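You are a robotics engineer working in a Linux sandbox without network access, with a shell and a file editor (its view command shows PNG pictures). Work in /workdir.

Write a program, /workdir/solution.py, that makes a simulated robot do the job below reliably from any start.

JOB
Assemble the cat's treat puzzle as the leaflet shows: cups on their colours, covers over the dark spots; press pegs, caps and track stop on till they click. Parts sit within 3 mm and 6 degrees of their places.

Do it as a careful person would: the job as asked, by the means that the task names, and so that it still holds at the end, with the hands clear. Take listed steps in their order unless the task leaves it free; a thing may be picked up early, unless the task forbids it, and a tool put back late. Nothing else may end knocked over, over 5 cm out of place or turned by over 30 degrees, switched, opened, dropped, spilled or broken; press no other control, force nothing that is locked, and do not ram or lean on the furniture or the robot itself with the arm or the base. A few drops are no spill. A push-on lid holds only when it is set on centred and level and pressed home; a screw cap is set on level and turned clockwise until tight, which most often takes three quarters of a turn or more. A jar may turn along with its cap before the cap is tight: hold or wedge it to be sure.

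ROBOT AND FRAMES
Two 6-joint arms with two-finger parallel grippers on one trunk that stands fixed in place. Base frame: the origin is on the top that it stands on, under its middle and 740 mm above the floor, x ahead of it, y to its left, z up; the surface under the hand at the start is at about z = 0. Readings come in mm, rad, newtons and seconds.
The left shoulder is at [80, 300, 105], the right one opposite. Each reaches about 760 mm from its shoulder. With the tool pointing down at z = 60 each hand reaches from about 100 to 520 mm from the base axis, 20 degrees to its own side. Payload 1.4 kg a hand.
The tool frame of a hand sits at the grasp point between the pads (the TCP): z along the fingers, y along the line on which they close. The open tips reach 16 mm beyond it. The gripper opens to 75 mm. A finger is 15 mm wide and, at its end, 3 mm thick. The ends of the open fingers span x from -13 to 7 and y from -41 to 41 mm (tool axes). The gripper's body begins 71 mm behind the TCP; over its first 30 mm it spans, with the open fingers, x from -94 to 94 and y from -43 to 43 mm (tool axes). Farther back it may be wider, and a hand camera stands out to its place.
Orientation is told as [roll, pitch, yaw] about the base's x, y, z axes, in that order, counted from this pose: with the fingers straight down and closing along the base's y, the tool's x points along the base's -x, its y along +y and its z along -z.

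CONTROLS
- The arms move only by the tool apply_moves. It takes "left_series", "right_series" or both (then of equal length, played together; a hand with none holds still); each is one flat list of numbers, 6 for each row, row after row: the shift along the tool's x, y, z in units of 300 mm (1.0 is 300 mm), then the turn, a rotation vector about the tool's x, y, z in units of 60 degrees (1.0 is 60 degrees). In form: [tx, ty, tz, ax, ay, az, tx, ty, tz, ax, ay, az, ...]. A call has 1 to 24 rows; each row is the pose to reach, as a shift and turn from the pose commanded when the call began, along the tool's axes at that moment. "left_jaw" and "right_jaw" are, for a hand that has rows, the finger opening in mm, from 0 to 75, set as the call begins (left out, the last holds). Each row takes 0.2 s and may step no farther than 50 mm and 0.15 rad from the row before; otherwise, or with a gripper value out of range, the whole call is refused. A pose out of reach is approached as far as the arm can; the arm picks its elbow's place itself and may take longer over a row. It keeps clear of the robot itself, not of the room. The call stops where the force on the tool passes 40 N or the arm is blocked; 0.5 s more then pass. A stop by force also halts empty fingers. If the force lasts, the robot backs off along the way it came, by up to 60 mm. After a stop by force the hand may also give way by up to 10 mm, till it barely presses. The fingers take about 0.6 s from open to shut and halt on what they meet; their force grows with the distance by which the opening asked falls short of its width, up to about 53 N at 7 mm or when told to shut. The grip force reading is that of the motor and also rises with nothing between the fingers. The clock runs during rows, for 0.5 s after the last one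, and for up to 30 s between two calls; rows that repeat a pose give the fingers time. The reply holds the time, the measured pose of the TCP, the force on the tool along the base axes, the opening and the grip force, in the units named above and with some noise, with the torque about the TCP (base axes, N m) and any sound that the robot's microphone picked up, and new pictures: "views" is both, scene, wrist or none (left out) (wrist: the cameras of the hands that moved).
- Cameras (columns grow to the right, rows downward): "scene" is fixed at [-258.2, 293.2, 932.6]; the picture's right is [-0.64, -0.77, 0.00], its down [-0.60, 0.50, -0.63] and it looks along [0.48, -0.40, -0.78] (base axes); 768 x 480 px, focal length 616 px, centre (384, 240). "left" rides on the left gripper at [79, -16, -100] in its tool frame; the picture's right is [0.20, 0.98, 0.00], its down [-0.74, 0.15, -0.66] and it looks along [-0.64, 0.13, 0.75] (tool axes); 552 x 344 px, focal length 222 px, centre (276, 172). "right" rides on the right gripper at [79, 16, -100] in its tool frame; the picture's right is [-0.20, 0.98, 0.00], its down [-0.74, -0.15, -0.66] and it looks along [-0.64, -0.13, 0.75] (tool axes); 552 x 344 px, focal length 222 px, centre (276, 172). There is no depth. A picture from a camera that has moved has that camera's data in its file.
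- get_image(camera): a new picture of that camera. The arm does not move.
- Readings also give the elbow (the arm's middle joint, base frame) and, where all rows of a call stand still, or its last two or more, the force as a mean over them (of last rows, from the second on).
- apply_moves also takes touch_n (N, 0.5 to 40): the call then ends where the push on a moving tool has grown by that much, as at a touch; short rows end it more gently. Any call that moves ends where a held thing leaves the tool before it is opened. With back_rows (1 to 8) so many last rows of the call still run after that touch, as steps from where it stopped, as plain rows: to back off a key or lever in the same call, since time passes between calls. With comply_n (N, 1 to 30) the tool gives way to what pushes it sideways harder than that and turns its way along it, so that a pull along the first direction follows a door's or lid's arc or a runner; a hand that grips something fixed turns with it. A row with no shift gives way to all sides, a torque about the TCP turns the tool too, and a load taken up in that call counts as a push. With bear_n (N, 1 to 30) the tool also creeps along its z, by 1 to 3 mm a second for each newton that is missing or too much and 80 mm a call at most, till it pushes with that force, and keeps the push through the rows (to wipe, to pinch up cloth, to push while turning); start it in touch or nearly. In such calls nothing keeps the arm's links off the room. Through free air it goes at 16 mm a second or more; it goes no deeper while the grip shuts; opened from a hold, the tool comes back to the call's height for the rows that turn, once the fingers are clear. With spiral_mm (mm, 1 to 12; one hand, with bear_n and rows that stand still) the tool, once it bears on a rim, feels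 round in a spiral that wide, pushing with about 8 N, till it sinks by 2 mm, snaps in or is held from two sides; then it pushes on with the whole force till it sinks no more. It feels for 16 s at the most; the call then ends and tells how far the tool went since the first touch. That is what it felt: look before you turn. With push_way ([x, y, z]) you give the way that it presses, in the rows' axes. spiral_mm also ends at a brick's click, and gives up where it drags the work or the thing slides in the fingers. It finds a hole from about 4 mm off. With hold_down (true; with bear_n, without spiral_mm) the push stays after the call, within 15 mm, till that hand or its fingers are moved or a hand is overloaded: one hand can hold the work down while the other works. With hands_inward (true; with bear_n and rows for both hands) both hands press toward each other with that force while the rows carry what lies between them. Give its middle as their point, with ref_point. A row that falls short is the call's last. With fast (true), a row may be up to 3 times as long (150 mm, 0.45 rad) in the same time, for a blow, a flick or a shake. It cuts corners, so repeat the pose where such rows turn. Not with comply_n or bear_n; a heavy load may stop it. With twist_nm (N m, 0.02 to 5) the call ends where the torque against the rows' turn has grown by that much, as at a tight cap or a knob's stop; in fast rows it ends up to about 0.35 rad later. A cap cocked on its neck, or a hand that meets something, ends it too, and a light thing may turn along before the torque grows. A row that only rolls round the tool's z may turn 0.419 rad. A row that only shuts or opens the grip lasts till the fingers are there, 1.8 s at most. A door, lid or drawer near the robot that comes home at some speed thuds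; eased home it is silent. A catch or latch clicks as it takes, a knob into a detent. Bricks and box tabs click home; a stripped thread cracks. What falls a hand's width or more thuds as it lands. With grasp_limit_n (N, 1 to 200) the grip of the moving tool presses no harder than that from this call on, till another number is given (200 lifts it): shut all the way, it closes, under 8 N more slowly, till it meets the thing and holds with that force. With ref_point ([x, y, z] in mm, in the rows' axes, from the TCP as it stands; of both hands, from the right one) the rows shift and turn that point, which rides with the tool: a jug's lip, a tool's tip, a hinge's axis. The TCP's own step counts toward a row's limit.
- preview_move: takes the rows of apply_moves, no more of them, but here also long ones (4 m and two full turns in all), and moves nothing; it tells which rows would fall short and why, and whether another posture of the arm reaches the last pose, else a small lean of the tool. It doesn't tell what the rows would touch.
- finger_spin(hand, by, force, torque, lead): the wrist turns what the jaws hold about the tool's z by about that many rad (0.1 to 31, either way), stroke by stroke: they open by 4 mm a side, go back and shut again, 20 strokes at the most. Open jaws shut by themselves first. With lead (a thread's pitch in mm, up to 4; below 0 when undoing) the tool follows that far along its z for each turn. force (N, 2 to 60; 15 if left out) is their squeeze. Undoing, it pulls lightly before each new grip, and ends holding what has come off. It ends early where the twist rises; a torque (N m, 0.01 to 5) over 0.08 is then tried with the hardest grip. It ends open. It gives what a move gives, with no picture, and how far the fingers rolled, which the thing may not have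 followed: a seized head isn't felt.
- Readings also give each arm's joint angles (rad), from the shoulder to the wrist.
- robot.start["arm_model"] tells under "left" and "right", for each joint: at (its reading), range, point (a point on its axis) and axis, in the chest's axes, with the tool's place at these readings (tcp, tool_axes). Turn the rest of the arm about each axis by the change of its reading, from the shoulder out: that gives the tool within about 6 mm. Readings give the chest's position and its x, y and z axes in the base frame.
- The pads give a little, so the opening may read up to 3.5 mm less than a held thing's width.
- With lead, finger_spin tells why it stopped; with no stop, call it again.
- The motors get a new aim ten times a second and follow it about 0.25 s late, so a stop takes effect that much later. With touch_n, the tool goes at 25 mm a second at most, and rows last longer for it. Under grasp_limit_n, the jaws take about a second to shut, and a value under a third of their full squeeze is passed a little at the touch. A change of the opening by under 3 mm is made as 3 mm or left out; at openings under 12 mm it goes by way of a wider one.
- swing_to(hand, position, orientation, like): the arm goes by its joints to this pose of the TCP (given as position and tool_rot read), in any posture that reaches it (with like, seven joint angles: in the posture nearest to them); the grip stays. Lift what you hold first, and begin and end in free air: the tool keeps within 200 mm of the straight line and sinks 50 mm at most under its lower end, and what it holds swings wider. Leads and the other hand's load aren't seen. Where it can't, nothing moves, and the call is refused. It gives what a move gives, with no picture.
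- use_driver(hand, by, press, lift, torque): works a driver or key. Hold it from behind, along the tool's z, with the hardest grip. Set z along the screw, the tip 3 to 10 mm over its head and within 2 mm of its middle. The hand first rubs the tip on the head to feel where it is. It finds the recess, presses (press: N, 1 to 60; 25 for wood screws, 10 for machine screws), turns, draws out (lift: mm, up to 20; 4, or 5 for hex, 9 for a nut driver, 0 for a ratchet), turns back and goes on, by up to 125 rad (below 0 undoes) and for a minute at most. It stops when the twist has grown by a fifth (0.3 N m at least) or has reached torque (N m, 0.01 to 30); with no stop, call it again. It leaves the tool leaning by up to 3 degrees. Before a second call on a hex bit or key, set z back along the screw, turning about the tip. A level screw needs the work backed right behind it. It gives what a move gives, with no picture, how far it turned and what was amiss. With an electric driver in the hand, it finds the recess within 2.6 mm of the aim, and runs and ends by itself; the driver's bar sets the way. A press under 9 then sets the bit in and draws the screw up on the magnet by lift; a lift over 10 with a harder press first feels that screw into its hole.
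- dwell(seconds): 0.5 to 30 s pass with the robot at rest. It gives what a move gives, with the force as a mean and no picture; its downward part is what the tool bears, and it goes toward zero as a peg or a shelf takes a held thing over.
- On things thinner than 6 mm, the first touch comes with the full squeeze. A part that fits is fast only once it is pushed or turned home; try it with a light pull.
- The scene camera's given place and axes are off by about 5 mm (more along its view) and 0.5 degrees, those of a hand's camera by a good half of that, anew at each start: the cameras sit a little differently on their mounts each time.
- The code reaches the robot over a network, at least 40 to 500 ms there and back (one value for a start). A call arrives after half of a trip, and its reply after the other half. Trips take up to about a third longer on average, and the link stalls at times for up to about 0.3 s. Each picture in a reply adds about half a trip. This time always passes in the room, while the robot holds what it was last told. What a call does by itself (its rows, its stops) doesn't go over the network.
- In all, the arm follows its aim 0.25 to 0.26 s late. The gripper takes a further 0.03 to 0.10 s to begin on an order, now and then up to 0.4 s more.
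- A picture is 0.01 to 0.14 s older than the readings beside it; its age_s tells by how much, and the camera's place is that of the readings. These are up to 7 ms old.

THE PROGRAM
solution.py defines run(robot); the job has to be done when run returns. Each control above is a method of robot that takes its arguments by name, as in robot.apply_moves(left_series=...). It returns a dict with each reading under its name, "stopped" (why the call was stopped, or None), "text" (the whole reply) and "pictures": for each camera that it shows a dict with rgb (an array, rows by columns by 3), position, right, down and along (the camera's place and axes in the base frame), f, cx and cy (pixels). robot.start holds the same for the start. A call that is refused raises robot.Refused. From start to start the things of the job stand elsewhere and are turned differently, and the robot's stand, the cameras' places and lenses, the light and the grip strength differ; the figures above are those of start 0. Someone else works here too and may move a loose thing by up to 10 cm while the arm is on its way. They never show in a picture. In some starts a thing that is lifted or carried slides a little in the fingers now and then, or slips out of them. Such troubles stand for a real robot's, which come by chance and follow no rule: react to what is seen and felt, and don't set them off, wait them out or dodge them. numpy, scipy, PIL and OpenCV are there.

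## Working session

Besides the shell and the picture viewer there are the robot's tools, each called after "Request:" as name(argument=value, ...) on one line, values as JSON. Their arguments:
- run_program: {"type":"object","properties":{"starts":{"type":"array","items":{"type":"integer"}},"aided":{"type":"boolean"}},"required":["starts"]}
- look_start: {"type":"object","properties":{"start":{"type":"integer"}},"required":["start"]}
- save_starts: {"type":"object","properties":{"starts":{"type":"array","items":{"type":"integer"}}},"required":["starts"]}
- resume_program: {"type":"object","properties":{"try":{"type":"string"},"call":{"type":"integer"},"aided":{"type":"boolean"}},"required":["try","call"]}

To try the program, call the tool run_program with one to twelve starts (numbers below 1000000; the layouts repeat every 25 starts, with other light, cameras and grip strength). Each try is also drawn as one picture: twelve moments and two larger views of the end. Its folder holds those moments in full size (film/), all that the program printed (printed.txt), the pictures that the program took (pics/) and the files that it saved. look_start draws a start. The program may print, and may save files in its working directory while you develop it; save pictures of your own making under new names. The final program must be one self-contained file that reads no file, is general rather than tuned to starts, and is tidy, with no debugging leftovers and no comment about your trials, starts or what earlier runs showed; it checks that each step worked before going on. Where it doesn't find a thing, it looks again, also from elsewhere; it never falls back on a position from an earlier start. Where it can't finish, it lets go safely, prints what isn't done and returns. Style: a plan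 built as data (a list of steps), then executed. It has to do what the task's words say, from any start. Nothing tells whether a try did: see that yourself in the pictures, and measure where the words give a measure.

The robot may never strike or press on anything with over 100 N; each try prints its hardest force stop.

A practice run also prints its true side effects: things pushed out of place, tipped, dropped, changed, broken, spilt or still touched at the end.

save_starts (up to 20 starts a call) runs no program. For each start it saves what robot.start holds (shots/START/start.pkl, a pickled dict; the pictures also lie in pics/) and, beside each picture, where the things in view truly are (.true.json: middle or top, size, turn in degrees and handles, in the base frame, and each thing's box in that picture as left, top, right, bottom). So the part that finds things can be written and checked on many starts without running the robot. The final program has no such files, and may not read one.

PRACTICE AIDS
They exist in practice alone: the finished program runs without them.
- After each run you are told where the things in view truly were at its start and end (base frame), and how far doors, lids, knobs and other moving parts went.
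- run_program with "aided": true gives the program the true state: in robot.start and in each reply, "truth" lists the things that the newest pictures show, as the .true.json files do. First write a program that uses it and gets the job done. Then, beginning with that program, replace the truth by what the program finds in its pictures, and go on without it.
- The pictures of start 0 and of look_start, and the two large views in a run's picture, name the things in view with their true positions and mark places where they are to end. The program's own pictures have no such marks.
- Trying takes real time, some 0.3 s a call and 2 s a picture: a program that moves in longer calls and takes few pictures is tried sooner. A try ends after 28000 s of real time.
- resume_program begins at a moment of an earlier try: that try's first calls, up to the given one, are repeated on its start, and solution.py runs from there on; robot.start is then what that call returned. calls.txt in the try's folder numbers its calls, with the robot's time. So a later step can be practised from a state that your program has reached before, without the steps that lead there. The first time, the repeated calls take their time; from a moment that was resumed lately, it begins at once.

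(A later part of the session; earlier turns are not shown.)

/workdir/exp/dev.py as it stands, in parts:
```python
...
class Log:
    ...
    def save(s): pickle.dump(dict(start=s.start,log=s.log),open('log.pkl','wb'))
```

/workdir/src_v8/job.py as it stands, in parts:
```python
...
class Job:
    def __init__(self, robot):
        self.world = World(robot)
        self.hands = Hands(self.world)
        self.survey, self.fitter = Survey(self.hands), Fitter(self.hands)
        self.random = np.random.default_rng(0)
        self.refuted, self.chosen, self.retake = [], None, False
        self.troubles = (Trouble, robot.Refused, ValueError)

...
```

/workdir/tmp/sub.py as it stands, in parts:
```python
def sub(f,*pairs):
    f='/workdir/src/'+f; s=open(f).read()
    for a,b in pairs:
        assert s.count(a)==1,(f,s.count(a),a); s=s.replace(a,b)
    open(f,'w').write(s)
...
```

```bash
cd /workdir; cat src/spot.py src/room.py
```

```text
from world import *

# ---------------------------------------------------------------- spotting loose parts
KIND_OF = {"teal": "slider", "black": "stop", "purple": "cover", "white": "cap", "orange": "peg", **dict.fromkeys(WELLS, "cup")}


def rod(a, b, radius):
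    """A box round the line from a to b: its pose and half sizes."""
    along = unit(np.subtract(b, a) + 1e-6)
    across = unit(np.cross(along, (0.3, 0.9, 0.1)))
    return pose(np.add(a, b) / 2, np.c_[across, np.cross(along, across), along]), (radius, radius, np.linalg.norm(np.subtract(b, a)) / 2 + radius / 2)


def scenery(world, hand, q):
    """Boxes round the robot and the leaflet."""
    boxes = [rod((28, 0, 0), (-112, 0, 400), 32), rod((0, 0, 0), (0, 0, 60), 52)]
    boxes += [(t @ pose(rotation=rot(1, deg(28))) @ pose((0, 0, 150)), (7, 215, 154)) for t in world.leaflet]
    for name, base in ARM_BASE.items():
        shoulder, elbow, knuckle, tool = world.gauge.frames(name, q if name == hand else PARKED)
        boxes += [(pose((*base, 0)), (43, 106, 12)), rod((*base, 20), (*base, 110), 52), rod(shoulder, elbow, 45), rod(elbow, knuckle, 50)]
        if name != hand:
            boxes.append(rod(knuckle, tool[:3, 3], 95))
    return boxes


def behind(picture, camera, boxes):
    """Which pixels look at one of the boxes."""
    rays = picture.rays(np.stack(np.meshgrid(np.arange(0.5, picture.width, 2), np.arange(0.5, picture.height, 2)), -1)).astype(np.float32)
    hit = np.zeros(rays.shape[:2], bool)
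    for t, half in boxes:
        local = inv(t) @ camera
        ways = rays @ local[:3, :3].T.astype(np.float32) + 1e-9
        ends = [(side * np.array(half) - local[:3, 3]).astype(np.float32) / ways for side in (-1, 1)]
        hit |= np.maximum(np.minimum(*ends).max(-1), 0) < np.maximum(*ends).min(-1)
    return cv2.resize(hit.astype(np.uint8), (picture.width, picture.height), interpolation=cv2.INTER_NEAREST)


def on_plane(picture, camera, pixel, height):
    way = camera[:3, :3] @ picture.rays(pixel)
    return camera[:3, 3] + way * (height - camera[2, 3]) / min(way[2], -1e-3)


def colour_mask(picture, colour, hidden):
    """The pixels that may belong to a part of this colour; white and black are judged against their surroundings."""
    if colour not in ("white", "black"):
        return (likeness(picture.hsv, colour) > 0.4) & (hidden == 0)
    value = picture.hsv[..., 2]
    grey = cv2.inpaint(cv2.resize((value * 255).astype(np.uint8), None, fx=0.25, fy=0.25), hidden[::4, ::4], 2, cv2.INPAINT_TELEA)
    ratio = value * 255 / (cv2.resize(cv2.medianBlur(grey, 25), value.shape[::-1]) + 1.0)
    if colour == "white":
        mask = (ratio > 1.1) & (picture.hsv[..., 1] < 0.33)
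    else:
        mask = (ratio < 0.55) & (picture.hsv[..., 1] * value < 0.1)
    return cv2.morphologyEx((mask & (hidden == 0)).astype(np.uint8), cv2.MORPH_OPEN, np.ones((3, 3), np.uint8)) > 0


def overlap(picture, part, seen_at, blob, hidden, corner):
    """How well the part's shadow image covers a blob in a window, and how far the blob's middle lies from its middle."""
    drawn = np.zeros(blob.shape, np.uint8)
    for shape in part.shapes:
        if shape.solid:
            pixels = picture.hull(carry(seen_at, shape.points))[1] - corner
            cv2.fillConvexPoly(drawn, np.round(pixels * 8).astype(np.int32), 1, shift=3)
    whole = drawn.sum()
    drawn = (drawn > 0) & (hidden == 0)
    if drawn.sum() < max(0.45 * whole, 8):
        return 0.0, np.zeros(2)
    return (drawn & blob).sum() / (drawn | blob).sum(), (np.argwhere(blob).mean(0) - np.argwhere(drawn).mean(0))[::-1]


def ways_to_lie(world, picture, part, pixel, fallen):
    """The poses in which a part may lie whose middle shows at this pixel, each with the level that it lies on."""
    camera = picture.stance.camera()
    for level in (0.0, BOARD_TOP, WELL_FLOOR)[:3 if fallen else 1]:
        for t in part.rests(fallen, level):
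            middle = carry(t, part.centre)
            place = on_plane(picture, camera, pixel, middle[2])
            if not fallen or level in world.levels_at(place):
                yield shifted(t, place - middle), level


def board_masks(world, picture, colour, marked):
    """The pixels of mounted parts and, if `marked`, of the board's marks in this colour; and those that show plain wood."""
    eye = inv(picture.stance.camera()) @ world.gauge.board()

    def cover(bodies):
        return cv2.dilate(picture.cover([carry(eye, points) for points in bodies]), np.ones((5, 5), np.uint8)) > 0

    mounted = [carry(p.t, s.points) for p in world.parts if p.mounted and (p.kind, colour) != ("cover", "white") for s in p.shapes]
    marks = [s.points for s in BOARD if marked and s.colour == {"black": "brown"}.get(colour, colour)]
    board = cover([BOARD[0].points])
    bare = board & ~cover([s.points for s in BOARD[1:]] + mounted) & (picture.hidden == 0)
    hue, sat, val = np.moveaxis(picture.hsv - (np.median(picture.hsv[bare], 0) if bare.sum() > 200 else 999), -1, 0)
    return cover(mounted + marks), board & (np.abs(hue) < 4.5) & (sat > -0.13) & (val > -0.3)


def match_blob(world, picture, part, blob, hidden, corner, fallen):
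    """Give the part the pose that best explains a blob in a window of the picture, and rate it; False if none does."""
    camera, tries = picture.stance.camera(), []
    pixel = np.argwhere(blob).mean(0)[::-1] + corner
    for t, level in ways_to_lie(world, picture, part, pixel, fallen):
        middle, off = carry(t, part.centre), overlap(picture, part, inv(camera) @ t, blob, hidden, corner)[1]
        t = shifted(t, on_plane(picture, camera, pixel + off, middle[2]) - middle)
        tries.append((overlap(picture, part, inv(camera) @ t, blob, hidden, corner)[0], t, level))
    tries.sort(key=lambda o: -o[0])
    options = []
    for score, t, level in tries[:4]:
        if score > max(0.4, tries[0][0] - 0.1):
            options.append((world.sight_lying(picture, part.shapes, t, 5), 1.0, level))
            options += [(fit, 0.75, level) for fit in world.sight_propped(picture, part, part.shapes + part.marks, t)] if level else []
    if options:
        fit, trust, level = max(options, key=lambda o: o[1] * o[0].agree * o[0].share)
        match = overlap(picture, part, fit.t, blob, hidden, corner)[0]
        part.t, part.far, part.views = fit.pose, np.linalg.norm(carry(fit.t, part.centre)), [picture] * fallen
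        part.worth = ramp(match, 0.3 if part.kind == "cup" else 0.4, 0.8) * ramp(fit.share, 0.3, 0.8)
        part.worth = trust * ramp(part.worth, 0.3, 1) if level else part.worth
    return bool(options)


def part_masks(world, picture, colour, hidden, fallen):
    """Pairs of the pixels that may show a loose part of this colour and the pixels that can't tell."""
    for marked in (True, False)[:1 + (fallen and colour in WELLS)]:
        alike, wood = board_masks(world, picture, colour, marked) if fallen else (np.False_, np.False_)
        mask = colour_mask(picture, colour, (hidden | alike).astype(np.uint8)) & ~wood
        yield mask, hidden | alike
        for limit in (23, 20) * (fallen and colour == "orange"):  # shaded wood comes close to it
            yield mask & (picture.hsv[..., 0] - 8 * ramp(picture.hsv[..., 2], 0.45, 0.85) < limit), hidden | alike


def spot(world, picture, colours, fallen=False):
    """The loose parts of these colours that a picture shows; with `fallen`, in any way of lying and on the board too."""
    camera, board = picture.stance.camera(), world.gauge.board()
    boxes = scenery(world, picture.stance.hand, picture.stance.joints())
    boxes += [] if fallen else [(board @ pose((0, 0, -14)), (184, 104, 18)), (board @ pose((-88, TRACK, 5)), (94, 32, 8))]
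    hidden, found = (picture.hidden | behind(picture, camera, boxes)) > 0, []
    for colour, mask, unseen in [(colour, *masks) for colour in colours for masks in part_masks(world, picture, colour, hidden, fallen)]:
        count, labels, stats, middles = cv2.connectedComponentsWithStats(cv2.morphologyEx(mask.astype(np.uint8), cv2.MORPH_CLOSE, np.ones((3, 3), np.uint8)))
        unseen, labels = np.pad(unseen, 60, constant_values=True), np.pad(labels, 60)
        for n in range(1, count):
            part = Part(KIND_OF[colour], colour)
            place = on_plane(picture, camera, middles[n], BOARD_TOP + 12)
            place = place if fallen and BOARD_TOP in world.levels_at(place) else on_plane(picture, camera, middles[n], 12)
            far, scale = np.linalg.norm(place - camera[:3, 3]), picture.f / carry(inv(camera), place)[2]
            size = stats[n, 4] / scale ** 2 / np.ptp(part.points, axis=0)[[0, 2]].prod()
            if far < 520 and camera[2, 3] - place[2] + 12 > 0.33 * far and -60 < place[0] < 725 and 0.2 < size < 4 and stats[n, 4] > 30:
                corner, pad = stats[n, :2], min(int(25 * scale), 60)
                window = np.s_[corner[1] + 60 - pad:corner[1] + 60 + stats[n, 3] + pad, corner[0] + 60 - pad:corner[0] + 60 + stats[n, 2] + pad]
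                found += [part] * match_blob(world, picture, part, labels[window] == n, unseen[window], corner - pad, fallen)
    found.sort(key=lambda part: -part.worth)
    return [part for n, part in enumerate(found) if not any(p.colour == part.colour and np.linalg.norm(p.middle() - part.middle()) < 17 for p in found[:n])]


def wrong_way_round(picture, part, seen_at):
    """Whether the end of a round part that faces the camera belies its pose: one end has a dark hole, the other none."""
    hollow, rings = (part.length, ((3, 6, 9), (20.2, 20.8))) if part.kind == "cup" else (0, ((1, 2, 2.8), (6.3, 7)))
    for z, outward in ((0, -1), (part.length, 1)):
        middle, rim = [picture.project(carry(seen_at, lathe([(r, z) for r in radii], sides=16))) for radii in rings]
        if -outward * unit(carry(seen_at, (0, 0, z))) @ seen_at[:3, 2] > 0.45 and picture.at(picture.blind, rim).mean() < 0.3:
            ratio = np.median(picture.at(picture.soft, middle).sum(1)) / np.median(picture.at(picture.soft, rim).sum(1) + 1e-3)
            dbg("end", z, "ratio %.2f" % ratio)  #D
            return ratio > 0.85 if z == hollow else ratio < (0.45 if part.kind == "stop" else 0.7)
    return False


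def tally(sightings, colour, others):
    """Gather the sightings of one colour into parts, the surest first, leaving out those where another part lies."""
    groups = []
    for part in sorted((p for p in sightings if p.colour == colour), key=lambda p: -p.worth):
        near = [g for g in groups if np.linalg.norm(g[0].middle() - part.middle()) < 22]
        if near:
            near[0].append(part)
        elif all(np.linalg.norm(p.middle() - part.middle()) > (p.width + part.width) * 0.55 for p in others):
            groups.append([part])
    parts = []
    for group in groups:
        weights = np.array([(p.worth + 0.01) / p.far ** 2 for p in group])
        axes = np.array([p.t[:3, 2 if p.round else 0] for p in group])
        best = group[(((axes @ axes.T > 0.95) + np.eye(len(group)) / 9) @ weights).argmax()]
        part = Part(best.kind, colour, shifted(best.t, (np.average([p.middle() for p in group], 0, weights) - best.middle()) * (1, 1, 0)))
        part.worth, part.views = sum(p.worth for p in group), [view for p in group[:2] if p.worth > 0.2 for view in p.views]
        parts.append(part)
    return sorted(parts, key=lambda p: -p.worth)
from spot import *
from scipy.ndimage import minimum_filter1d, uniform_filter1d

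# ---------------------------------------------------------------- keeping clear of things
RISE = 40.0  # from how high the hand comes down on its work
SPREAD = np.array([2.0, 8.0, 22.0, 42.0, 60.0])  # how far the height map is widened for each size of ball


def above(tools, by):
    """Tool poses drawn back upward, square to the line on which the fingers close."""
    across = tools[..., :3, 1]
    return shifted(tools, by * unit((0, 0, 1) - across * across[..., 2:]))


def strides(turns):
    """The lengths of joint moves, in steps small enough to check a way by."""
    return (np.abs(turns) * (1, 1, 1, 0.6, 0.5, 0.3)).max(-1) / 0.025


def from_segment(points, a, b):
    along = b - a
    share = np.clip(((points - a) * along).sum(-1) / ((along * along).sum(-1) + 1e-9), 0, 1)
    return np.linalg.norm(points - a - share[..., None] * along, axis=-1)


class Hull:
    """A hand and what it holds as balls in the tool's frame: x, y, z and radius.

    The `fine` ones fit closely and have a size class too; by the `coarse` ones the robot keeps clear of itself."""

    def __init__(self, hand, opening, held=()):
        side, half = -1 if hand == "left" else 1, opening / 2
        corners = [p[k] for p in held for k in np.unique((p @ np.r_[np.eye(3), block(*[(-1, 1)] * 3), -np.eye(3)].T).argmax(0))]
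        fine = [(*corner, 0, 1) for corner in corners]
        for z, near, far, outer in [(16, 4.5, -4.5, 2.7), (10, 5.4, -9.7, 3.7), (4, 5.6, -14.7, 4.8), (-8, 4.7, -25.8, 7.2),
                                    (-19, 4.8, -37, 11.4), (-31, 4.9, -50, 16), (-46, 4.5, -70, 23), (-61, 3.9, -92, 26)]:
            for x in np.linspace(near, far, 2 + int((near - far) / 17)):
                fine += [(x, y * (half + outer), z, 0 if z > 0 else 2 - 0.14 * (z + 8), 0 if z > 0 else 1) for y in (-1, 1)]
        fine += [(x, y, -82, 23, 2) for x in (-78, -44, -12) for y in (-36, 0, 36)]
        fine += [(84, 19 * side, -111, 21, 2), (40, 10 * side, -112, 12, 2), (-44, 0, -128, 34, 3), (-44, 0, -166, 38, 3)]
        rods = [((-6, -40, -76), (-6, 40, -76), 11), ((-43, 0, -90), (-47, 0, -170), 36), ((2, 0, -106), (93, 21 * side, -108), 16)]
        for a, b, radius in [((4, 2, 7), (-39, 10, -21), 9), ((1, 7, -27), (-38, 10, -41), 15), ((2, 19, -58), (-87, 21, -64), 14)]:
            rods += [(*(np.add((a, b), (0, half, 0)) * (1, y, 1)), radius) for y in (-1, 1)]
        coarse = [(*point, radius) for a, b, radius in rods for point in np.linspace(a, b, 5)] + [(*corner, 0) for corner in corners]
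        self.hand, self.fine, self.coarse, self.laden = hand, np.array(fine), np.array(coarse), len(held) > 0

    def own_gap(self, q):
        """The gap to the arm's own foot, shoulder and upper arm at the joint angles q (n, 6)."""
        turret = pose((*ARM_BASE[self.hand], 0), rot(2, q[:, 0]))
        upper = turret @ pose((20, 0, 105), rot(1, q[:, 1]))
        tool, gaps = forward(self.hand, q), []
        for frame, a, b, radius in [(pose((*ARM_BASE[self.hand], 0)), (1, -70, 43), (1, 70, 43), 34),
                                    (turret, (-12, 0, 81), (3, 0, 104), 53), (upper, (-10, 0, 0), (-50, 0, 260), 48)]:
            points = carry(inv(frame) @ tool, self.coarse[:, :3])
            gaps.append((from_segment(points, np.array(a), np.array(b)) - self.coarse[:, 3]).min(1) - radius)
        return np.min(gaps, 0)


class Room:
    """A height map of the table with all that stands on it, but for the parts left out. With more caution, narrow gaps cost more."""

    CELL, LOW, SIZE = 2.0, np.array([-300.0, -1100.0]), (560, 1100)

    def __init__(self, world, without=(), floor=0, caution=1):
        self.gauge, self.caution = world.gauge, caution
        board = world.gauge.board()
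        bodies = [carry(board, s.points) for s in BOARD] + world.leaflet_bodies()
        bodies += [lathe([(55, 0), (55, 20)]), lathe([(40, 0), (40, 100)])] + [lathe([(25, 0), (25, 44)], place[:2]) for place in world.blocked]
        for hand, (x, y) in ARM_BASE.items():
            bodies += [carry(self.gauge.footing(hand), block((x - 37, x + 37), (y - half, y + half), (0, top))) for half, top in ((101, 14), (45, 56))]
        for part in world.parts:
            if part not in without and not part.lost:
                bodies += [carry(board @ part.t if part.mounted else part.t, s.points) for s in part.shapes]
        heights = np.full(self.SIZE, 255, np.uint8)
        self.paint(heights, block((-260, 745), (min(board[1, 3] - 740, -420), max(board[1, 3] + 740, 420)), (floor,)))
        for points in sorted(bodies, key=lambda p: p[:, 2].max()):
            if points[:, 2].max() > floor:
                self.paint(heights, points)
        for well in WELLS.values():
            hole = np.zeros_like(heights)
            self.paint(hole, carry(board, lathe([(24, 0)], well)))
            heights[(hole > 0) & (heights == BOARD_TOP)] = WELL_FLOOR
        discs = [cv2.getStructuringElement(cv2.MORPH_ELLIPSE, (int(2 * r / self.CELL) + 1,) * 2) for r in SPREAD]
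        self.maps = np.array([cv2.dilate(heights, disc) for disc in discs]).astype(np.int16)
        self.maps[self.maps == 255] = 2000

    def paint(self, heights, points):
        corners = cv2.convexHull(np.round((points[:, :2] - self.LOW)[:, ::-1] / self.CELL).astype(np.int32))
        cv2.fillConvexPoly(heights, corners, int(np.clip(np.round(points[:, 2].max()), 0, 255)))

    def height(self, points, size):
        cells = np.clip(np.round((points[..., :2] - self.LOW) / self.CELL).astype(int), 0, np.array(self.SIZE) - 1)
        return self.maps[size, cells[..., 0], cells[..., 1]]

    def clearance(self, hull, q):
        """For postures q (n, 6): the height above things straight below, the same for things nearby, and the gap to the robot."""
        hand, balls = hull.hand, hull.fine
        shoulder, elbow, knuckle, tool = self.gauge.frames(hand, q)
        base = carry(self.gauge.footing(hand), (*ARM_BASE[hand], 105))
        wrist = tool[:, :3, 3] - tool[:, :3, :3] @ TCP_FROM_WRIST
        inward = np.cross(np.cross((0, 0, 1), unit(shoulder - base)), unit(wrist - knuckle))
        links = np.stack([wrist - 58 * inward, knuckle, 0.7 * knuckle + 0.3 * elbow, 0.35 * knuckle + 0.65 * elbow, elbow], 1)
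        points = np.concatenate([carry(tool, balls[:, :3]), links], 1).astype(np.float32)
        radii, sizes = np.r_[balls[:, 3], [40] * 5], np.r_[balls[:, 4], [3] * 5].astype(int)
        bottoms = points[..., 2] - radii
        near = self.height(points, sizes + 1)
        *joints, other = self.gauge.frames(HANDS[1 - HANDS.index(hand)], PARKED)
        joints.append(other[:3, 3])
        rods = [(np.array([28.0, 0, 0]), np.array([-112.0, 0, 400]), 28)] + [(a, b, 75) for a, b in zip(joints, joints[1:])]
        gap = np.full(len(q), 60.0)
        for a, b, radius in rods:
            close = from_segment(points[:, -7:], a, b).min(1) < radius + 260
            gap[close] = np.minimum(gap[close], (from_segment(points[close], a, b) - radii).min(1) - radius)
        close = from_segment(tool[:, :3, 3], shoulder, elbow) < 270
        load = gravity(hand, q[close])
        commanded = q[close] - self.gauge.error(hand, load, 0) + droop_under(load)
        gap[close] = np.min([gap[close], hull.own_gap(commanded), hull.own_gap(q[close]) + 7], 0)
        return (bottoms - self.height(points, sizes)).min(1), np.where((near > 3) | (sizes > 0), bottoms - near, 99).min(1), gap

    def posture_costs(self, hull, tools):
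        """The cost of working at each tool pose and coming down onto it from above; infinite where that can't be done."""
        low, high = self.gauge.joints(hull.hand, tools), self.gauge.joints(hull.hand, above(tools, RISE))
        margin = np.minimum(self.gauge.margin(hull.hand, low), self.gauge.margin(hull.hand, high))
        costs = np.full(len(tools), np.inf)
        can = np.flatnonzero((margin > 0.035) & (np.abs(high - low).max(-1, initial=0, where=margin[:, None] > 0) < 0.7))
        below, nearby, gap = self.clearance(hull, low[can])
        can, nearby, gap = [values[(below > -0.5) & (gap > 2.5)] for values in (can, nearby, gap)]
        for q, doubtful in ((high, 45), ((low + high) / 2, 12)):
            close = gap < doubtful
            gap[close] = np.minimum(gap[close], self.clearance(hull, q[can[close]])[2])
        cost = 3 * ramp(margin[can], 0.18, 0.035) + 3 * ramp(nearby, 6, -10) + self.caution * (7 * ramp(gap, 24, 5) + 6 * ramp(gap, 7, 2.5))
        costs[can] = np.where(gap > 2.5, cost, np.inf)
        return costs

    def way_cost(self, hull, path):
        """The cost of a joint path, infinite if it is not clear, and how much lower (mm) each of its postures could be."""
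        below, nearby, gap = self.clearance(hull, path)
        lowest = (self.gauge.tool(hull.hand, path)[:, 2] @ np.c_[hull.fine[:, :3], np.ones(len(hull.fine))].T - hull.fine[:, 3]).min(1)
        costs = 8 * ramp(nearby, 16, -5) + 12 * ramp(below, 16, 0) + 4 * ramp(gap, 25, 5) + 2 * ramp(lowest, 62, 45) + 5 * hull.laden * ramp(lowest, 65, 200)
        steps = strides(np.diff(path, axis=0))
        clear = below.min() > min(1, below[0] - 1) and gap.min() > min(4, gap[0] - 1, max(gap[-1] - 1, 0)) and steps.max() < 3
        return (1 + costs[1:]) @ (steps + 0.1) if clear else np.inf, np.minimum(np.minimum(below, nearby) - 17, lowest - 60)

    def route(self, hull, start, goal, detour=0):
        """A clear joint path from start to goal, short but for a detour, and low if a part is carried; None if there is none."""
        hand = hull.hand

        def raised(q, by):
            up = joints_for(hand, shifted(forward(hand, q), np.multiply.outer(by, (0, 0, 1))))
            return np.where(np.isfinite(up).all(-1, keepdims=True), self.gauge.in_range(hand, up, 0.04), q - np.multiply.outer(by, np.eye(6)[1] / 600))

        ways = [[raised(start, a), raised(goal, b)] for a, b in ((0, 0), (25, 25), (50, 10), (10, 50), (55, 55), (90, 90), (140, 140), (200, 200))]
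        for lean, elbow in ((0.1, 1.4), (-0.2, 1.3), (0.5, 0.9)):
            high = [np.array([q[0], lean, elbow, 1.3, 0, q[5]]) for q in (start, goal)]
            ways += [[raised(start, by), *vias, raised(goal, by)] for by in (10, 70) for vias in (high, [np.mean(high, 0)])]
        best = (np.inf, None)
        for way in ways[3 * detour % len(ways):]:
            stops = [start, *way, goal]
            path = np.concatenate([[start]] + [np.linspace(a, b, 2 + int(strides(b - a)))[1:] for a, b in zip(stops, stops[1:])])
            if strides(np.diff(path, axis=0)).sum() < best[0]:
                cost, spare = self.way_cost(hull, path)
                options = [best, (cost, path)]
                if hull.laden and not detour:
                    ends = 7.0 * np.minimum(np.arange(len(path)), np.arange(len(path))[::-1])
                    spare = uniform_filter1d(minimum_filter1d(np.maximum(spare, -90), 7), 7)
                    low = np.r_[[start], raised(path, -np.clip(spare, -ends, ends))[1:-1], [goal]]
                    options.append((self.way_cost(hull, low)[0], low))
                best = min(options, key=lambda option: option[0])
        return best[1]
```

```bash
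cd /workdir/tmp; python - <<'E'
from sub import *
sub('job.py',("self.troubles = (Trouble, robot.Refused, ValueError)","self.troubles = (Trouble, robot.Refused, ValueError, IndexError, cv2.error)  # a fit or a search that breaks down is one too"))
E
cd ..; cat src/head.txt; python build.py; python -c "
import importlib.util,sys
s=importlib.util.spec_from_file_location('s','solution.py'); m=importlib.util.module_from_spec(s); s.loader.exec_module(m); print(len(m.PLAN))"; grep -n "open(\|pickle\|truth\|dbg\|start [0-9]\|run [0-9]" solution.py; cp solution.py solution_v9.py; cp -r src src_v9; md5sum solution.py
```

```text
"""Assembles the cat's treat puzzle.

The hands' cameras calibrate the arms on the board and find the loose parts. The steps of PLAN are then done in the
leaflet's order: a part is fetched (stood up or handed over by way of the table where need be), guided to its place by
sight, felt into it, and checked by its click or in a picture. A step that goes wrong is begun anew from what is seen."""
from contextlib import suppress

import cv2
import numpy as np
from scipy.ndimage import minimum_filter1d, uniform_filter1d
from scipy.spatial.transform import Rotation
unused: ['run'] lines 2468 longest 173
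19
3c986f8592d9628bf83d79fde9a7346c  solution.py
```

Request:
run_program(starts=[58,59,60,61,62,63])

```text
start 58: the program ran to its end; ended at 1558 s after 659 calls; force stops 0; side effects: none; picture: runs/041_start58/film.png
truly, at the start (base frame, mm): puzzle board middle [304.0, 277.0, 23.0], turned -91.0 degrees; yellow treat cup middle [326.0, 713.0, 22.0], turned 78.0 degrees; green treat cup middle [472.0, 496.0, 22.0], turned 162.0 degrees; blue treat cup middle [631.0, 605.0, 22.0], turned 52.0 degrees; teal slider middle [285.0, -24.0, 16.0], turned 138.0 degrees; teal slider middle [86.0, 8.0, 16.0], turned 20.0 degrees; teal slider middle [532.0, -31.0, 16.0], turned 3.0 degrees; swivel cover middle [153.0, 729.0, 13.0], turned 143.0 degrees; swivel cover middle [407.0, 594.0, 13.0], turned -93.0 degrees; track stop middle [262.0, 48.0, 10.0], turned 82.0 degrees; pivot cap middle [252.0, 617.0, 9.0], turned 23.0 degrees; pivot cap middle [540.0, 516.0, 9.0], turned 63.0 degrees; orange peg middle [474.0, 178.0, 8.0], turned 178.0 degrees; orange peg middle [122.0, 145.0, 8.0], turned -8.0 degrees; orange peg middle [356.0, -113.0, 8.0], turned 35.0 degrees; orange peg middle [208.0, -16.0, 8.0], turned -85.0 degrees
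truly, at the end (base frame, mm): puzzle board middle [304.0, 277.0, 23.0], turned -91.0 degrees; red treat cup middle [371.0, 423.0, 38.0], turned -171.0 degrees; yellow treat cup middle [369.0, 362.0, 38.0], turned 61.0 degrees; green treat cup middle [369.0, 302.0, 38.0], turned -61.0 degrees; blue treat cup middle [368.0, 242.0, 38.0], turned 128.0 degrees; teal slider middle [242.0, 405.0, 46.0], turned -91.0 degrees; teal slider middle [241.0, 360.0, 46.0], turned -90.0 degrees; teal slider middle [240.0, 315.0, 46.0], turned 90.0 degrees; swivel cover middle [304.0, 304.0, 43.0], turned -91.0 degrees; swivel cover middle [306.0, 404.0, 43.0], turned -91.0 degrees; track stop middle [240.0, 267.0, 37.0], turned -100.0 degrees; pivot cap middle [305.0, 327.0, 48.0], turned -67.0 degrees; pivot cap middle [306.0, 427.0, 48.0], turned 56.0 degrees; orange peg middle [335.0, 154.0, 49.0], turned 80.0 degrees; orange peg middle [357.0, 190.0, 49.0], turned 141.0 degrees; orange peg middle [314.0, 191.0, 49.0], turned 59.0 degrees
slider 3: the fingers did not close on the part
green cup: the part is not to be had where it was thought to be
the puzzle is assembled

start 59: the program ran to its end; ended at 1200 s after 583 calls; force stops 0; side effects: none; picture: runs/041_start59/film.png
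truly, at the start (base frame, mm): puzzle board middle [285.0, -73.0, 23.0], turned -90.0 degrees; red treat cup middle [111.0, 43.0, 22.0], turned -115.0 degrees; yellow treat cup middle [166.0, 335.0, 22.0], turned 130.0 degrees; green treat cup middle [145.0, 171.0, 22.0], turned 122.0 degrees; blue treat cup middle [420.0, 281.0, 22.0], turned 150.0 degrees; teal slider middle [430.0, -30.0, 16.0], turned -168.0 degrees; teal slider middle [492.0, -534.0, 16.0], turned -111.0 degrees; teal slider middle [330.0, -506.0, 16.0], turned 20.0 degrees; swivel cover middle [316.0, 344.0, 13.0], turned -80.0 degrees; swivel cover middle [310.0, 188.0, 13.0], turned -26.0 degrees; track stop middle [275.0, -400.0, 10.0], turned -96.0 degrees; pivot cap middle [384.0, 397.0, 9.0], turned -75.0 degrees; pivot cap middle [460.0, 202.0, 9.0], turned 52.0 degrees; orange peg middle [190.0, -467.0, 8.0], turned 167.0 degrees; orange peg middle [326.0, -332.0, 8.0], turned -12.0 degrees; orange peg middle [336.0, -639.0, 8.0], turned 123.0 degrees
truly, at the end (base frame, mm): puzzle board middle [285.0, -73.0, 23.0], turned -90.0 degrees; red treat cup middle [349.0, 73.0, 38.0], turned 123.0 degrees; yellow treat cup middle [349.0, 13.0, 38.0], turned 142.0 degrees; green treat cup middle [349.0, -48.0, 38.0], turned -169.0 degrees; blue treat cup middle [349.0, -108.0, 38.0], turned 59.0 degrees; teal slider middle [221.0, 12.0, 46.0], turned 89.0 degrees; teal slider middle [222.0, -33.0, 46.0], turned -91.0 degrees; teal slider middle [221.0, 55.0, 46.0], turned -91.0 degrees; swivel cover middle [285.0, -46.0, 43.0], turned -90.0 degrees; swivel cover middle [285.0, 53.0, 43.0], turned -91.0 degrees; track stop middle [221.0, -83.0, 37.0], turned 102.0 degrees; pivot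 cap middle [285.0, -23.0, 48.0], turned -43.0 degrees; pivot cap middle [286.0, 77.0, 48.0], turned -38.0 degrees; orange peg middle [296.0, -159.0, 49.0], turned 130.0 degrees; orange peg middle [316.0, -195.0, 49.0], turned 99.0 degrees; orange peg middle [295.0, -232.0, 49.0], turned -91.0 degrees
the puzzle is assembled

start 60: the program ran to its end; ended at 1336 s after 639 calls; force stops 0; side effects: none; picture: runs/041_start60/film.png
truly, at the start (base frame, mm): puzzle board middle [325.0, -200.0, 23.0], turned -90.0 degrees; red treat cup middle [256.0, 116.0, 22.0], turned 91.0 degrees; yellow treat cup middle [435.0, 49.0, 22.0], turned 65.0 degrees; green treat cup middle [64.0, 132.0, 22.0], turned 136.0 degrees; blue treat cup middle [168.0, -72.0, 22.0], turned 15.0 degrees; teal slider middle [144.0, -246.0, 16.0], turned -142.0 degrees; teal slider middle [469.0, -284.0, 16.0], turned -107.0 degrees; teal slider middle [110.0, -620.0, 16.0], turned -36.0 degrees; swivel cover middle [326.0, 309.0, 13.0], turned -81.0 degrees; swivel cover middle [537.0, 188.0, 13.0], turned -11.0 degrees; track stop middle [318.0, -475.0, 10.0], turned 115.0 degrees; pivot cap middle [500.0, 99.0, 9.0], turned -123.0 degrees; pivot cap middle [351.0, 127.0, 9.0], turned 163.0 degrees; orange peg middle [409.0, -486.0, 8.0], turned -52.0 degrees; orange peg middle [288.0, -616.0, 8.0], turned -133.0 degrees; orange peg middle [149.0, -517.0, 8.0], turned -134.0 degrees
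truly, at the end (base frame, mm): puzzle board middle [325.0, -200.0, 23.0], turned -90.0 degrees; red treat cup middle [389.0, -53.0, 38.0], turned 60.0 degrees; yellow treat cup middle [389.0, -114.0, 38.0], turned 64.0 degrees; green treat cup middle [389.0, -175.0, 38.0], turned 60.0 degrees; blue treat cup middle [388.0, -234.0, 38.0], turned -75.0 degrees; teal slider middle [261.0, -117.0, 46.0], turned -89.0 degrees; teal slider middle [260.0, -73.0, 46.0], turned -90.0 degrees; teal slider middle [260.0, -161.0, 46.0], turned 90.0 degrees; swivel cover middle [325.0, -172.0, 43.0], turned -90.0 degrees; swivel cover middle [325.0, -73.0, 43.0], turned -90.0 degrees; track stop middle [261.0, -210.0, 37.0], turned -84.0 degrees; pivot cap middle [325.0, -150.0, 48.0], turned 28.0 degrees; pivot cap middle [325.0, -50.0, 48.0], turned -3.0 degrees; orange peg middle [336.0, -358.0, 49.0], turned 91.0 degrees; orange peg middle [315.0, -322.0, 49.0], turned 60.0 degrees; orange peg middle [399.0, -322.0, 49.0], turned 148.0 degrees
slider 2: the part has shifted in the fingers
the puzzle is assembled

start 61: the program ran to its end; ended at 1403 s after 642 calls; force stops 1, the hardest at 40 N; side effects: none; picture: runs/041_start61/film.png
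truly, at the start (base frame, mm): puzzle board middle [325.0, 200.0, 23.0], turned -90.0 degrees; red treat cup middle [231.0, 720.0, 22.0], turned 20.0 degrees; yellow treat cup middle [449.0, 454.0, 22.0], turned 130.0 degrees; green treat cup middle [143.0, 187.0, 22.0], turned 111.0 degrees; blue treat cup middle [343.0, 512.0, 22.0], turned 75.0 degrees; teal slider middle [517.0, -26.0, 16.0], turned -20.0 degrees; teal slider middle [131.0, -109.0, 16.0], turned -8.0 degrees; swivel cover middle [101.0, 580.0, 13.0], turned 76.0 degrees; track stop middle [354.0, -60.0, 10.0], turned 115.0 degrees; pivot cap middle [378.0, 579.0, 9.0], turned -136.0 degrees; orange peg middle [111.0, 39.0, 8.0], turned 87.0 degrees; orange peg middle [136.0, 122.0, 8.0], turned 90.0 degrees; orange peg middle [228.0, -26.0, 8.0], turned -119.0 degrees; orange peg middle [168.0, -176.0, 8.0], turned 137.0 degrees; orange peg middle [482.0, 249.0, 8.0], turned -48.0 degrees; orange peg middle [184.0, 116.0, 8.0], turned -91.0 degrees
truly, at the end (base frame, mm): puzzle board middle [325.0, 200.0, 23.0], turned -90.0 degrees; red treat cup middle [389.0, 345.0, 38.0], turned -29.0 degrees; yellow treat cup middle [390.0, 287.0, 38.0], turned -65.0 degrees; green treat cup middle [388.0, 227.0, 38.0], turned 21.0 degrees; blue treat cup middle [390.0, 166.0, 38.0], turned 135.0 degrees; teal slider middle [262.0, 328.0, 46.0], turned 90.0 degrees; teal slider middle [261.0, 238.0, 46.0], turned 90.0 degrees; teal slider middle [261.0, 283.0, 46.0], turned -88.0 degrees; swivel cover middle [324.0, 227.0, 43.0], turned -90.0 degrees; swivel cover middle [325.0, 328.0, 43.0], turned -90.0 degrees; track stop middle [261.0, 190.0, 37.0], turned -66.0 degrees; pivot cap middle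 [325.0, 350.0, 48.0], turned 62.0 degrees; pivot cap middle [325.0, 250.0, 48.0], turned 60.0 degrees; orange peg middle [315.0, 78.0, 49.0], turned -25.0 degrees; orange peg middle [336.0, 114.0, 49.0], turned 175.0 degrees; orange peg middle [378.0, 42.0, 49.0], turned 22.0 degrees
the puzzle is assembled

start 62: the program ran to its end; ended at 1491 s after 684 calls; force stops 1, the hardest at 40 N; side effects: none; picture: runs/041_start62/film.png
truly, at the start (base frame, mm): puzzle board middle [337.0, -207.0, 23.0], turned 88.0 degrees; red treat cup middle [388.0, 201.0, 22.0], turned -36.0 degrees; yellow treat cup middle [416.0, 57.0, 22.0], turned 118.0 degrees; green treat cup middle [511.0, 233.0, 22.0], turned -177.0 degrees; blue treat cup middle [165.0, -181.0, 22.0], turned 62.0 degrees; teal slider middle [271.0, -542.0, 16.0], turned -33.0 degrees; teal slider middle [85.0, -435.0, 16.0], turned -49.0 degrees; teal slider middle [164.0, -535.0, 16.0], turned 114.0 degrees; swivel cover middle [325.0, 274.0, 13.0], turned 169.0 degrees; swivel cover middle [57.0, -118.0, 13.0], turned -65.0 degrees; track stop middle [506.0, -444.0, 10.0], turned 0.0 degrees; pivot cap middle [130.0, 168.0, 9.0], turned 112.0 degrees; pivot cap middle [503.0, -60.0, 9.0], turned -170.0 degrees; orange peg middle [159.0, -340.0, 8.0], turned 98.0 degrees; orange peg middle [267.0, -462.0, 8.0], turned 69.0 degrees; orange peg middle [523.0, -384.0, 8.0], turned -82.0 degrees
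truly, at the end (base frame, mm): puzzle board middle [337.0, -207.0, 23.0], turned 88.0 degrees; red treat cup middle [266.0, -350.0, 38.0], turned -80.0 degrees; yellow treat cup middle [270.0, -291.0, 38.0], turned 161.0 degrees; green treat cup middle [271.0, -230.0, 38.0], turned -45.0 degrees; blue treat cup middle [274.0, -170.0, 38.0], turned -18.0 degrees; teal slider middle [396.0, -338.0, 46.0], turned 88.0 degrees; teal slider middle [398.0, -248.0, 46.0], turned 88.0 degrees; teal slider middle [398.0, -293.0, 46.0], turned -92.0 degrees; swivel cover middle [336.0, -233.0, 43.0], turned 87.0 degrees; swivel cover middle [331.0, -333.0, 43.0], turned 88.0 degrees; track stop middle [401.0, -199.0, 37.0], turned 79.0 degrees; pivot cap middle [335.0, -257.0, 48.0], turned -160.0 degrees; pivot cap middle [331.0, -357.0, 48.0], turned 7.0 degrees; orange peg middle [291.0, -46.0, 49.0], turned -105.0 degrees; orange peg middle [288.0, -119.0, 49.0], turned 90.0 degrees; orange peg middle [268.0, -82.0, 49.0], turned -39.0 degrees
green cup: the part is not seated
the puzzle is assembled

start 63: the program ran to its end; ended at 1501 s after 666 calls; force stops 0; side effects: none; picture: runs/041_start63/film.png
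truly, at the start (base frame, mm): puzzle board middle [286.0, -167.0, 23.0], turned -89.0 degrees; red treat cup middle [371.0, 55.0, 22.0], turned 93.0 degrees; yellow treat cup middle [361.0, 156.0, 22.0], turned -63.0 degrees; green treat cup middle [110.0, 50.0, 22.0], turned -139.0 degrees; blue treat cup middle [144.0, 232.0, 22.0], turned 74.0 degrees; teal slider middle [455.0, -595.0, 16.0], turned -164.0 degrees; teal slider middle [325.0, -466.0, 16.0], turned 170.0 degrees; teal slider middle [194.0, -504.0, 16.0], turned -99.0 degrees; swivel cover middle [517.0, 298.0, 13.0], turned 56.0 degrees; swivel cover middle [465.0, 202.0, 13.0], turned 41.0 degrees; track stop middle [427.0, -243.0, 10.0], turned -117.0 degrees; pivot cap middle [145.0, -57.0, 9.0], turned 108.0 degrees; pivot cap middle [275.0, 162.0, 9.0], turned 7.0 degrees; orange peg middle [137.0, -219.0, 8.0], turned -155.0 degrees; orange peg middle [152.0, -586.0, 8.0], turned -158.0 degrees; orange peg middle [464.0, -444.0, 8.0], turned 3.0 degrees
truly, at the end (base frame, mm): puzzle board middle [286.0, -167.0, 23.0], turned -89.0 degrees; red treat cup middle [349.0, -20.0, 38.0], turned 94.0 degrees; yellow treat cup middle [349.0, -81.0, 38.0], turned -136.0 degrees; green treat cup middle [349.0, -140.0, 38.0], turned 146.0 degrees; blue treat cup middle [350.0, -200.0, 38.0], turned 9.0 degrees; teal slider middle [222.0, -130.0, 46.0], turned 91.0 degrees; teal slider middle [220.0, -40.0, 46.0], turned -89.0 degrees; teal slider middle [221.0, -86.0, 46.0], turned 91.0 degrees; swivel cover middle [286.0, -140.0, 43.0], turned -89.0 degrees; swivel cover middle [286.0, -41.0, 43.0], turned -89.0 degrees; track stop middle [222.0, -179.0, 37.0], turned -83.0 degrees; pivot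 cap middle [285.0, -17.0, 48.0], turned -88.0 degrees; pivot cap middle [285.0, -117.0, 48.0], turned -83.0 degrees; orange peg middle [340.0, -253.0, 49.0], turned 172.0 degrees; orange peg middle [361.0, -289.0, 49.0], turned 46.0 degrees; orange peg middle [298.0, -253.0, 49.0], turned 3.0 degrees
slider 2: the part is not to be had where it was thought to be
track stop: the part slipped out
peg 1: the hand did not get down to the part
peg 1: the table is not where it should be
peg 7: the part had to be pushed to a better place
the puzzle is assembled
```

```bash
cd /workdir/tmp; ls ../runs/041_start58 ../runs/041_start58/film; ls ../runs/041_start58/pics | tail -4; cat mont.py; ls *.png | head -50
```

```text
../runs/041_start58:
calls.txt
film
film.png
pics
printed.txt
solution.py

../runs/041_start58/film:
00_0s.png
01_47s.png
02_111s.png
03_175s.png
04_246s.png
05_388s.png
06_538s.png
07_826s.png
08_966s.png
09_1130s.png
10_1394s.png
11_1558s.png
715_left.json
715_left.png
717_left.json
717_left.png
import sys
from PIL import Image
# usage: mont.py out cols scale files...
out,cols,sc=sys.argv[1],int(sys.argv[2]),float(sys.argv[3])
ims=[Image.open(f).convert('RGB') for f in sys.argv[4:]]
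w=int(max(i.width for i in ims)*sc);h=int(max(i.height for i in ims)*sc)
W=Image.new('RGB',(w*cols,h*((len(ims)+cols-1)//cols)))
for k,i in enumerate(ims): W.paste(i.resize((int(i.width*sc),int(i.height*sc)),Image.LANCZOS),((k%cols)*w,(k//cols)*h))
W.save(out)
a.png
b.png
c0.png
m0.png
m12.png
m16.png
m20.png
m24.png
m4.png
m8.png
```

```bash
cd /workdir/tmp; cat > ends.py <<'E'
"ends.py RUN: last wrist pictures of each start (turned upright)"
import sys,glob
from PIL import Image,ImageDraw
R=sorted(glob.glob('/workdir/runs/'+sys.argv[1]+'_*')); W=Image.new('RGB',(552*3,344*((len(R)*2+2)//3)))
k=0
for r in R:
    P=sorted((f for f in glob.glob(r+'/pics/*t.png')),key=lambda f:int(f.split('/')[-1].split('_')[0]))
    import numpy as np,cv2
    def orange(f):
        h=cv2.cvtColor(cv2.imread(f),cv2.COLOR_BGR2HSV); m=((h[...,0]>4)&(h[...,0]<14)&(h[...,1]>170)).astype(np.uint8); return m.sum()
    for f in (max(P[-22:],key=orange),P[-1]):
        im=Image.open(f).convert('RGB').rotate(180); ImageDraw.Draw(im).text((4,4),r.split('/')[-1]+' '+f.split('/')[-1],fill=(255,255,0)); W.paste(im,(k%3*552,k//3*344)); k+=1
W.save('a.png')
E
python ends.py 041
```

```text
(no output)
```

View /workdir/tmp/a.png

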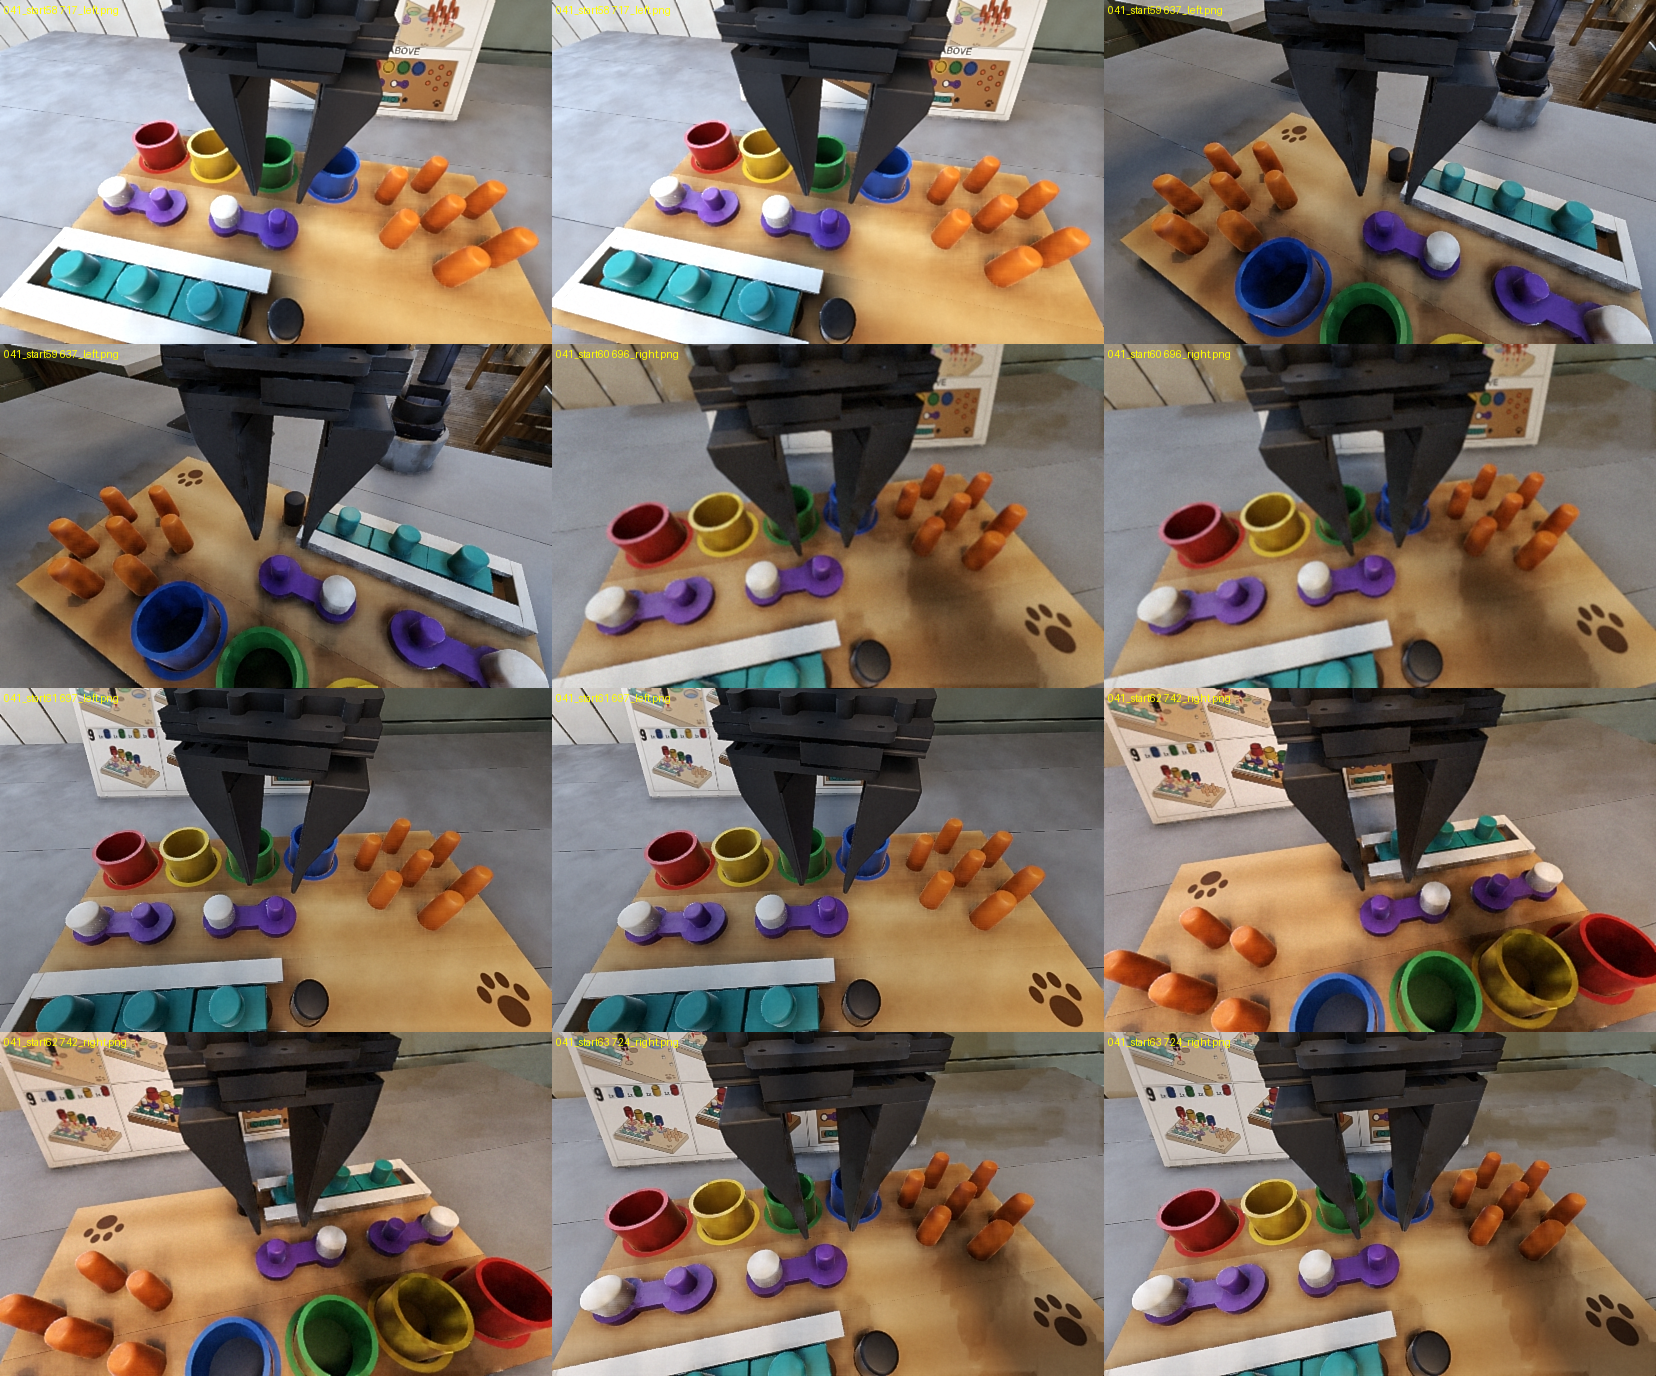

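```bash
cd /workdir/tmp; ls ../runs | head -30 | tr '\n' ' '; for r in ../runs/00[1-6]*; do echo $r $(ls $r/pics/*.png | wc -l) $(ls $r | tr '\n' ' '); done; python - <<'E'
from PIL import Image
import glob
f=sorted(glob.glob('/workdir/runs/041_start62/film/*.png'))[-1]; im=Image.open(f); print(im.size)
P=sorted(glob.glob('/workdir/runs/041_start62/pics/*t.png'),key=lambda f:int(f.split('/')[-1].split('_')[0]))
W=Image.new('RGB',(768+552,688)); W.paste(im,(0,0))
for k,f in enumerate((P[-8],P[-16])): W.paste(Image.open(f).rotate(180),(768,344*k))
W.save('a.png')
E
```

```text
002_start1 004_start1 005_start1 006_start0 007_start11 007_start25 008_start10 009_start10 010_start0 011_start0 011_start1 011_start10 011_start11 012_start25 013_start0 013_start25 014_start0 014_start25 015_start0 016_start0 016_start1 016_start2 016_start3 016_start4 016_start5 016_start6 016_start7 017_start1 017_start4 018_start4 ../runs/002_start1 3 pics
../runs/004_start1 3 calls.txt film film.png pics printed.txt solution.py
../runs/005_start1 12 calls.txt film film.png log.pkl pics printed.txt solution.py
../runs/006_start0 56 calls.txt film film.png log.pkl pics printed.txt solution.py
(640, 400)
```

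View /workdir/tmp/a.png

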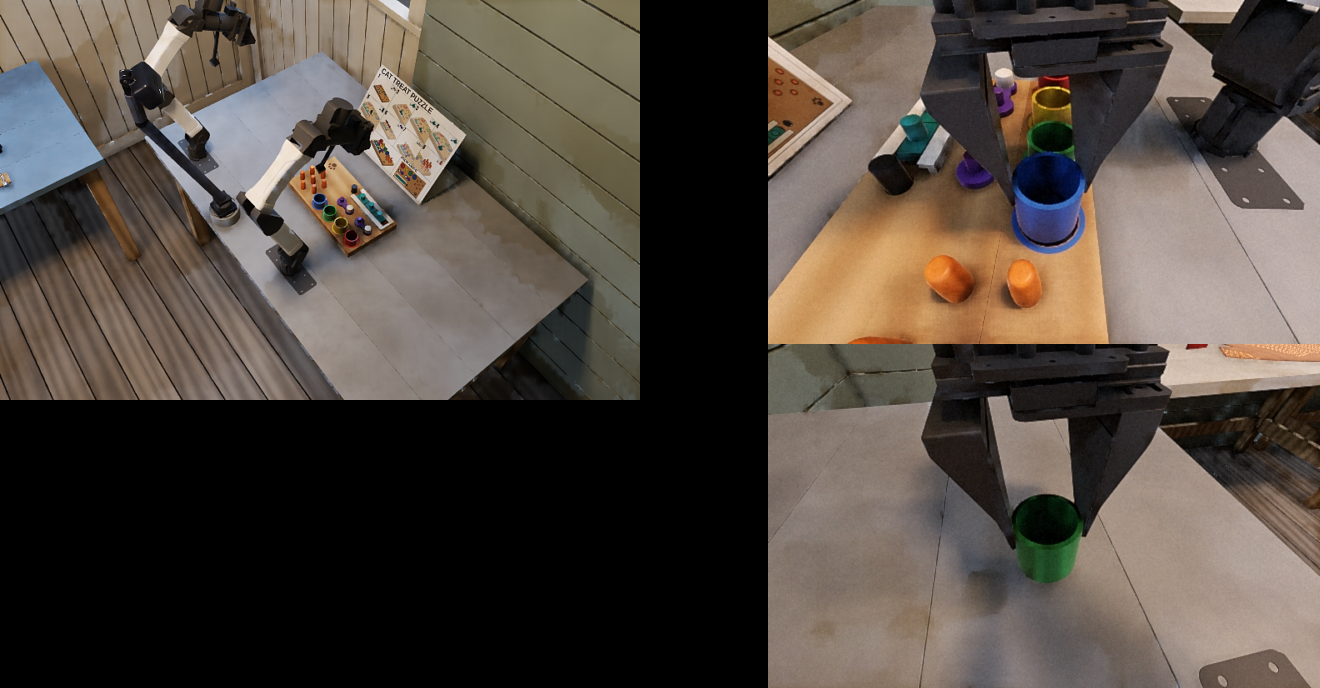

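```bash
cd /workdir/tmp; ls ../runs/005_start1/pics/*.png; python mont.py a.png 3 0.8 $(ls ../runs/005_start1/pics/*t.png | head -12)
```

```text
../runs/005_start1/pics/000_left.png
../runs/005_start1/pics/000_right.png
../runs/005_start1/pics/000_scene.png
../runs/005_start1/pics/004_left.png
../runs/005_start1/pics/006_left.png
../runs/005_start1/pics/009_left.png
../runs/005_start1/pics/011_left.png
../runs/005_start1/pics/013_left.png
../runs/005_start1/pics/015_left.png
../runs/005_start1/pics/017_left.png
../runs/005_start1/pics/018_left.png
../runs/005_start1/pics/021_scene.png
```

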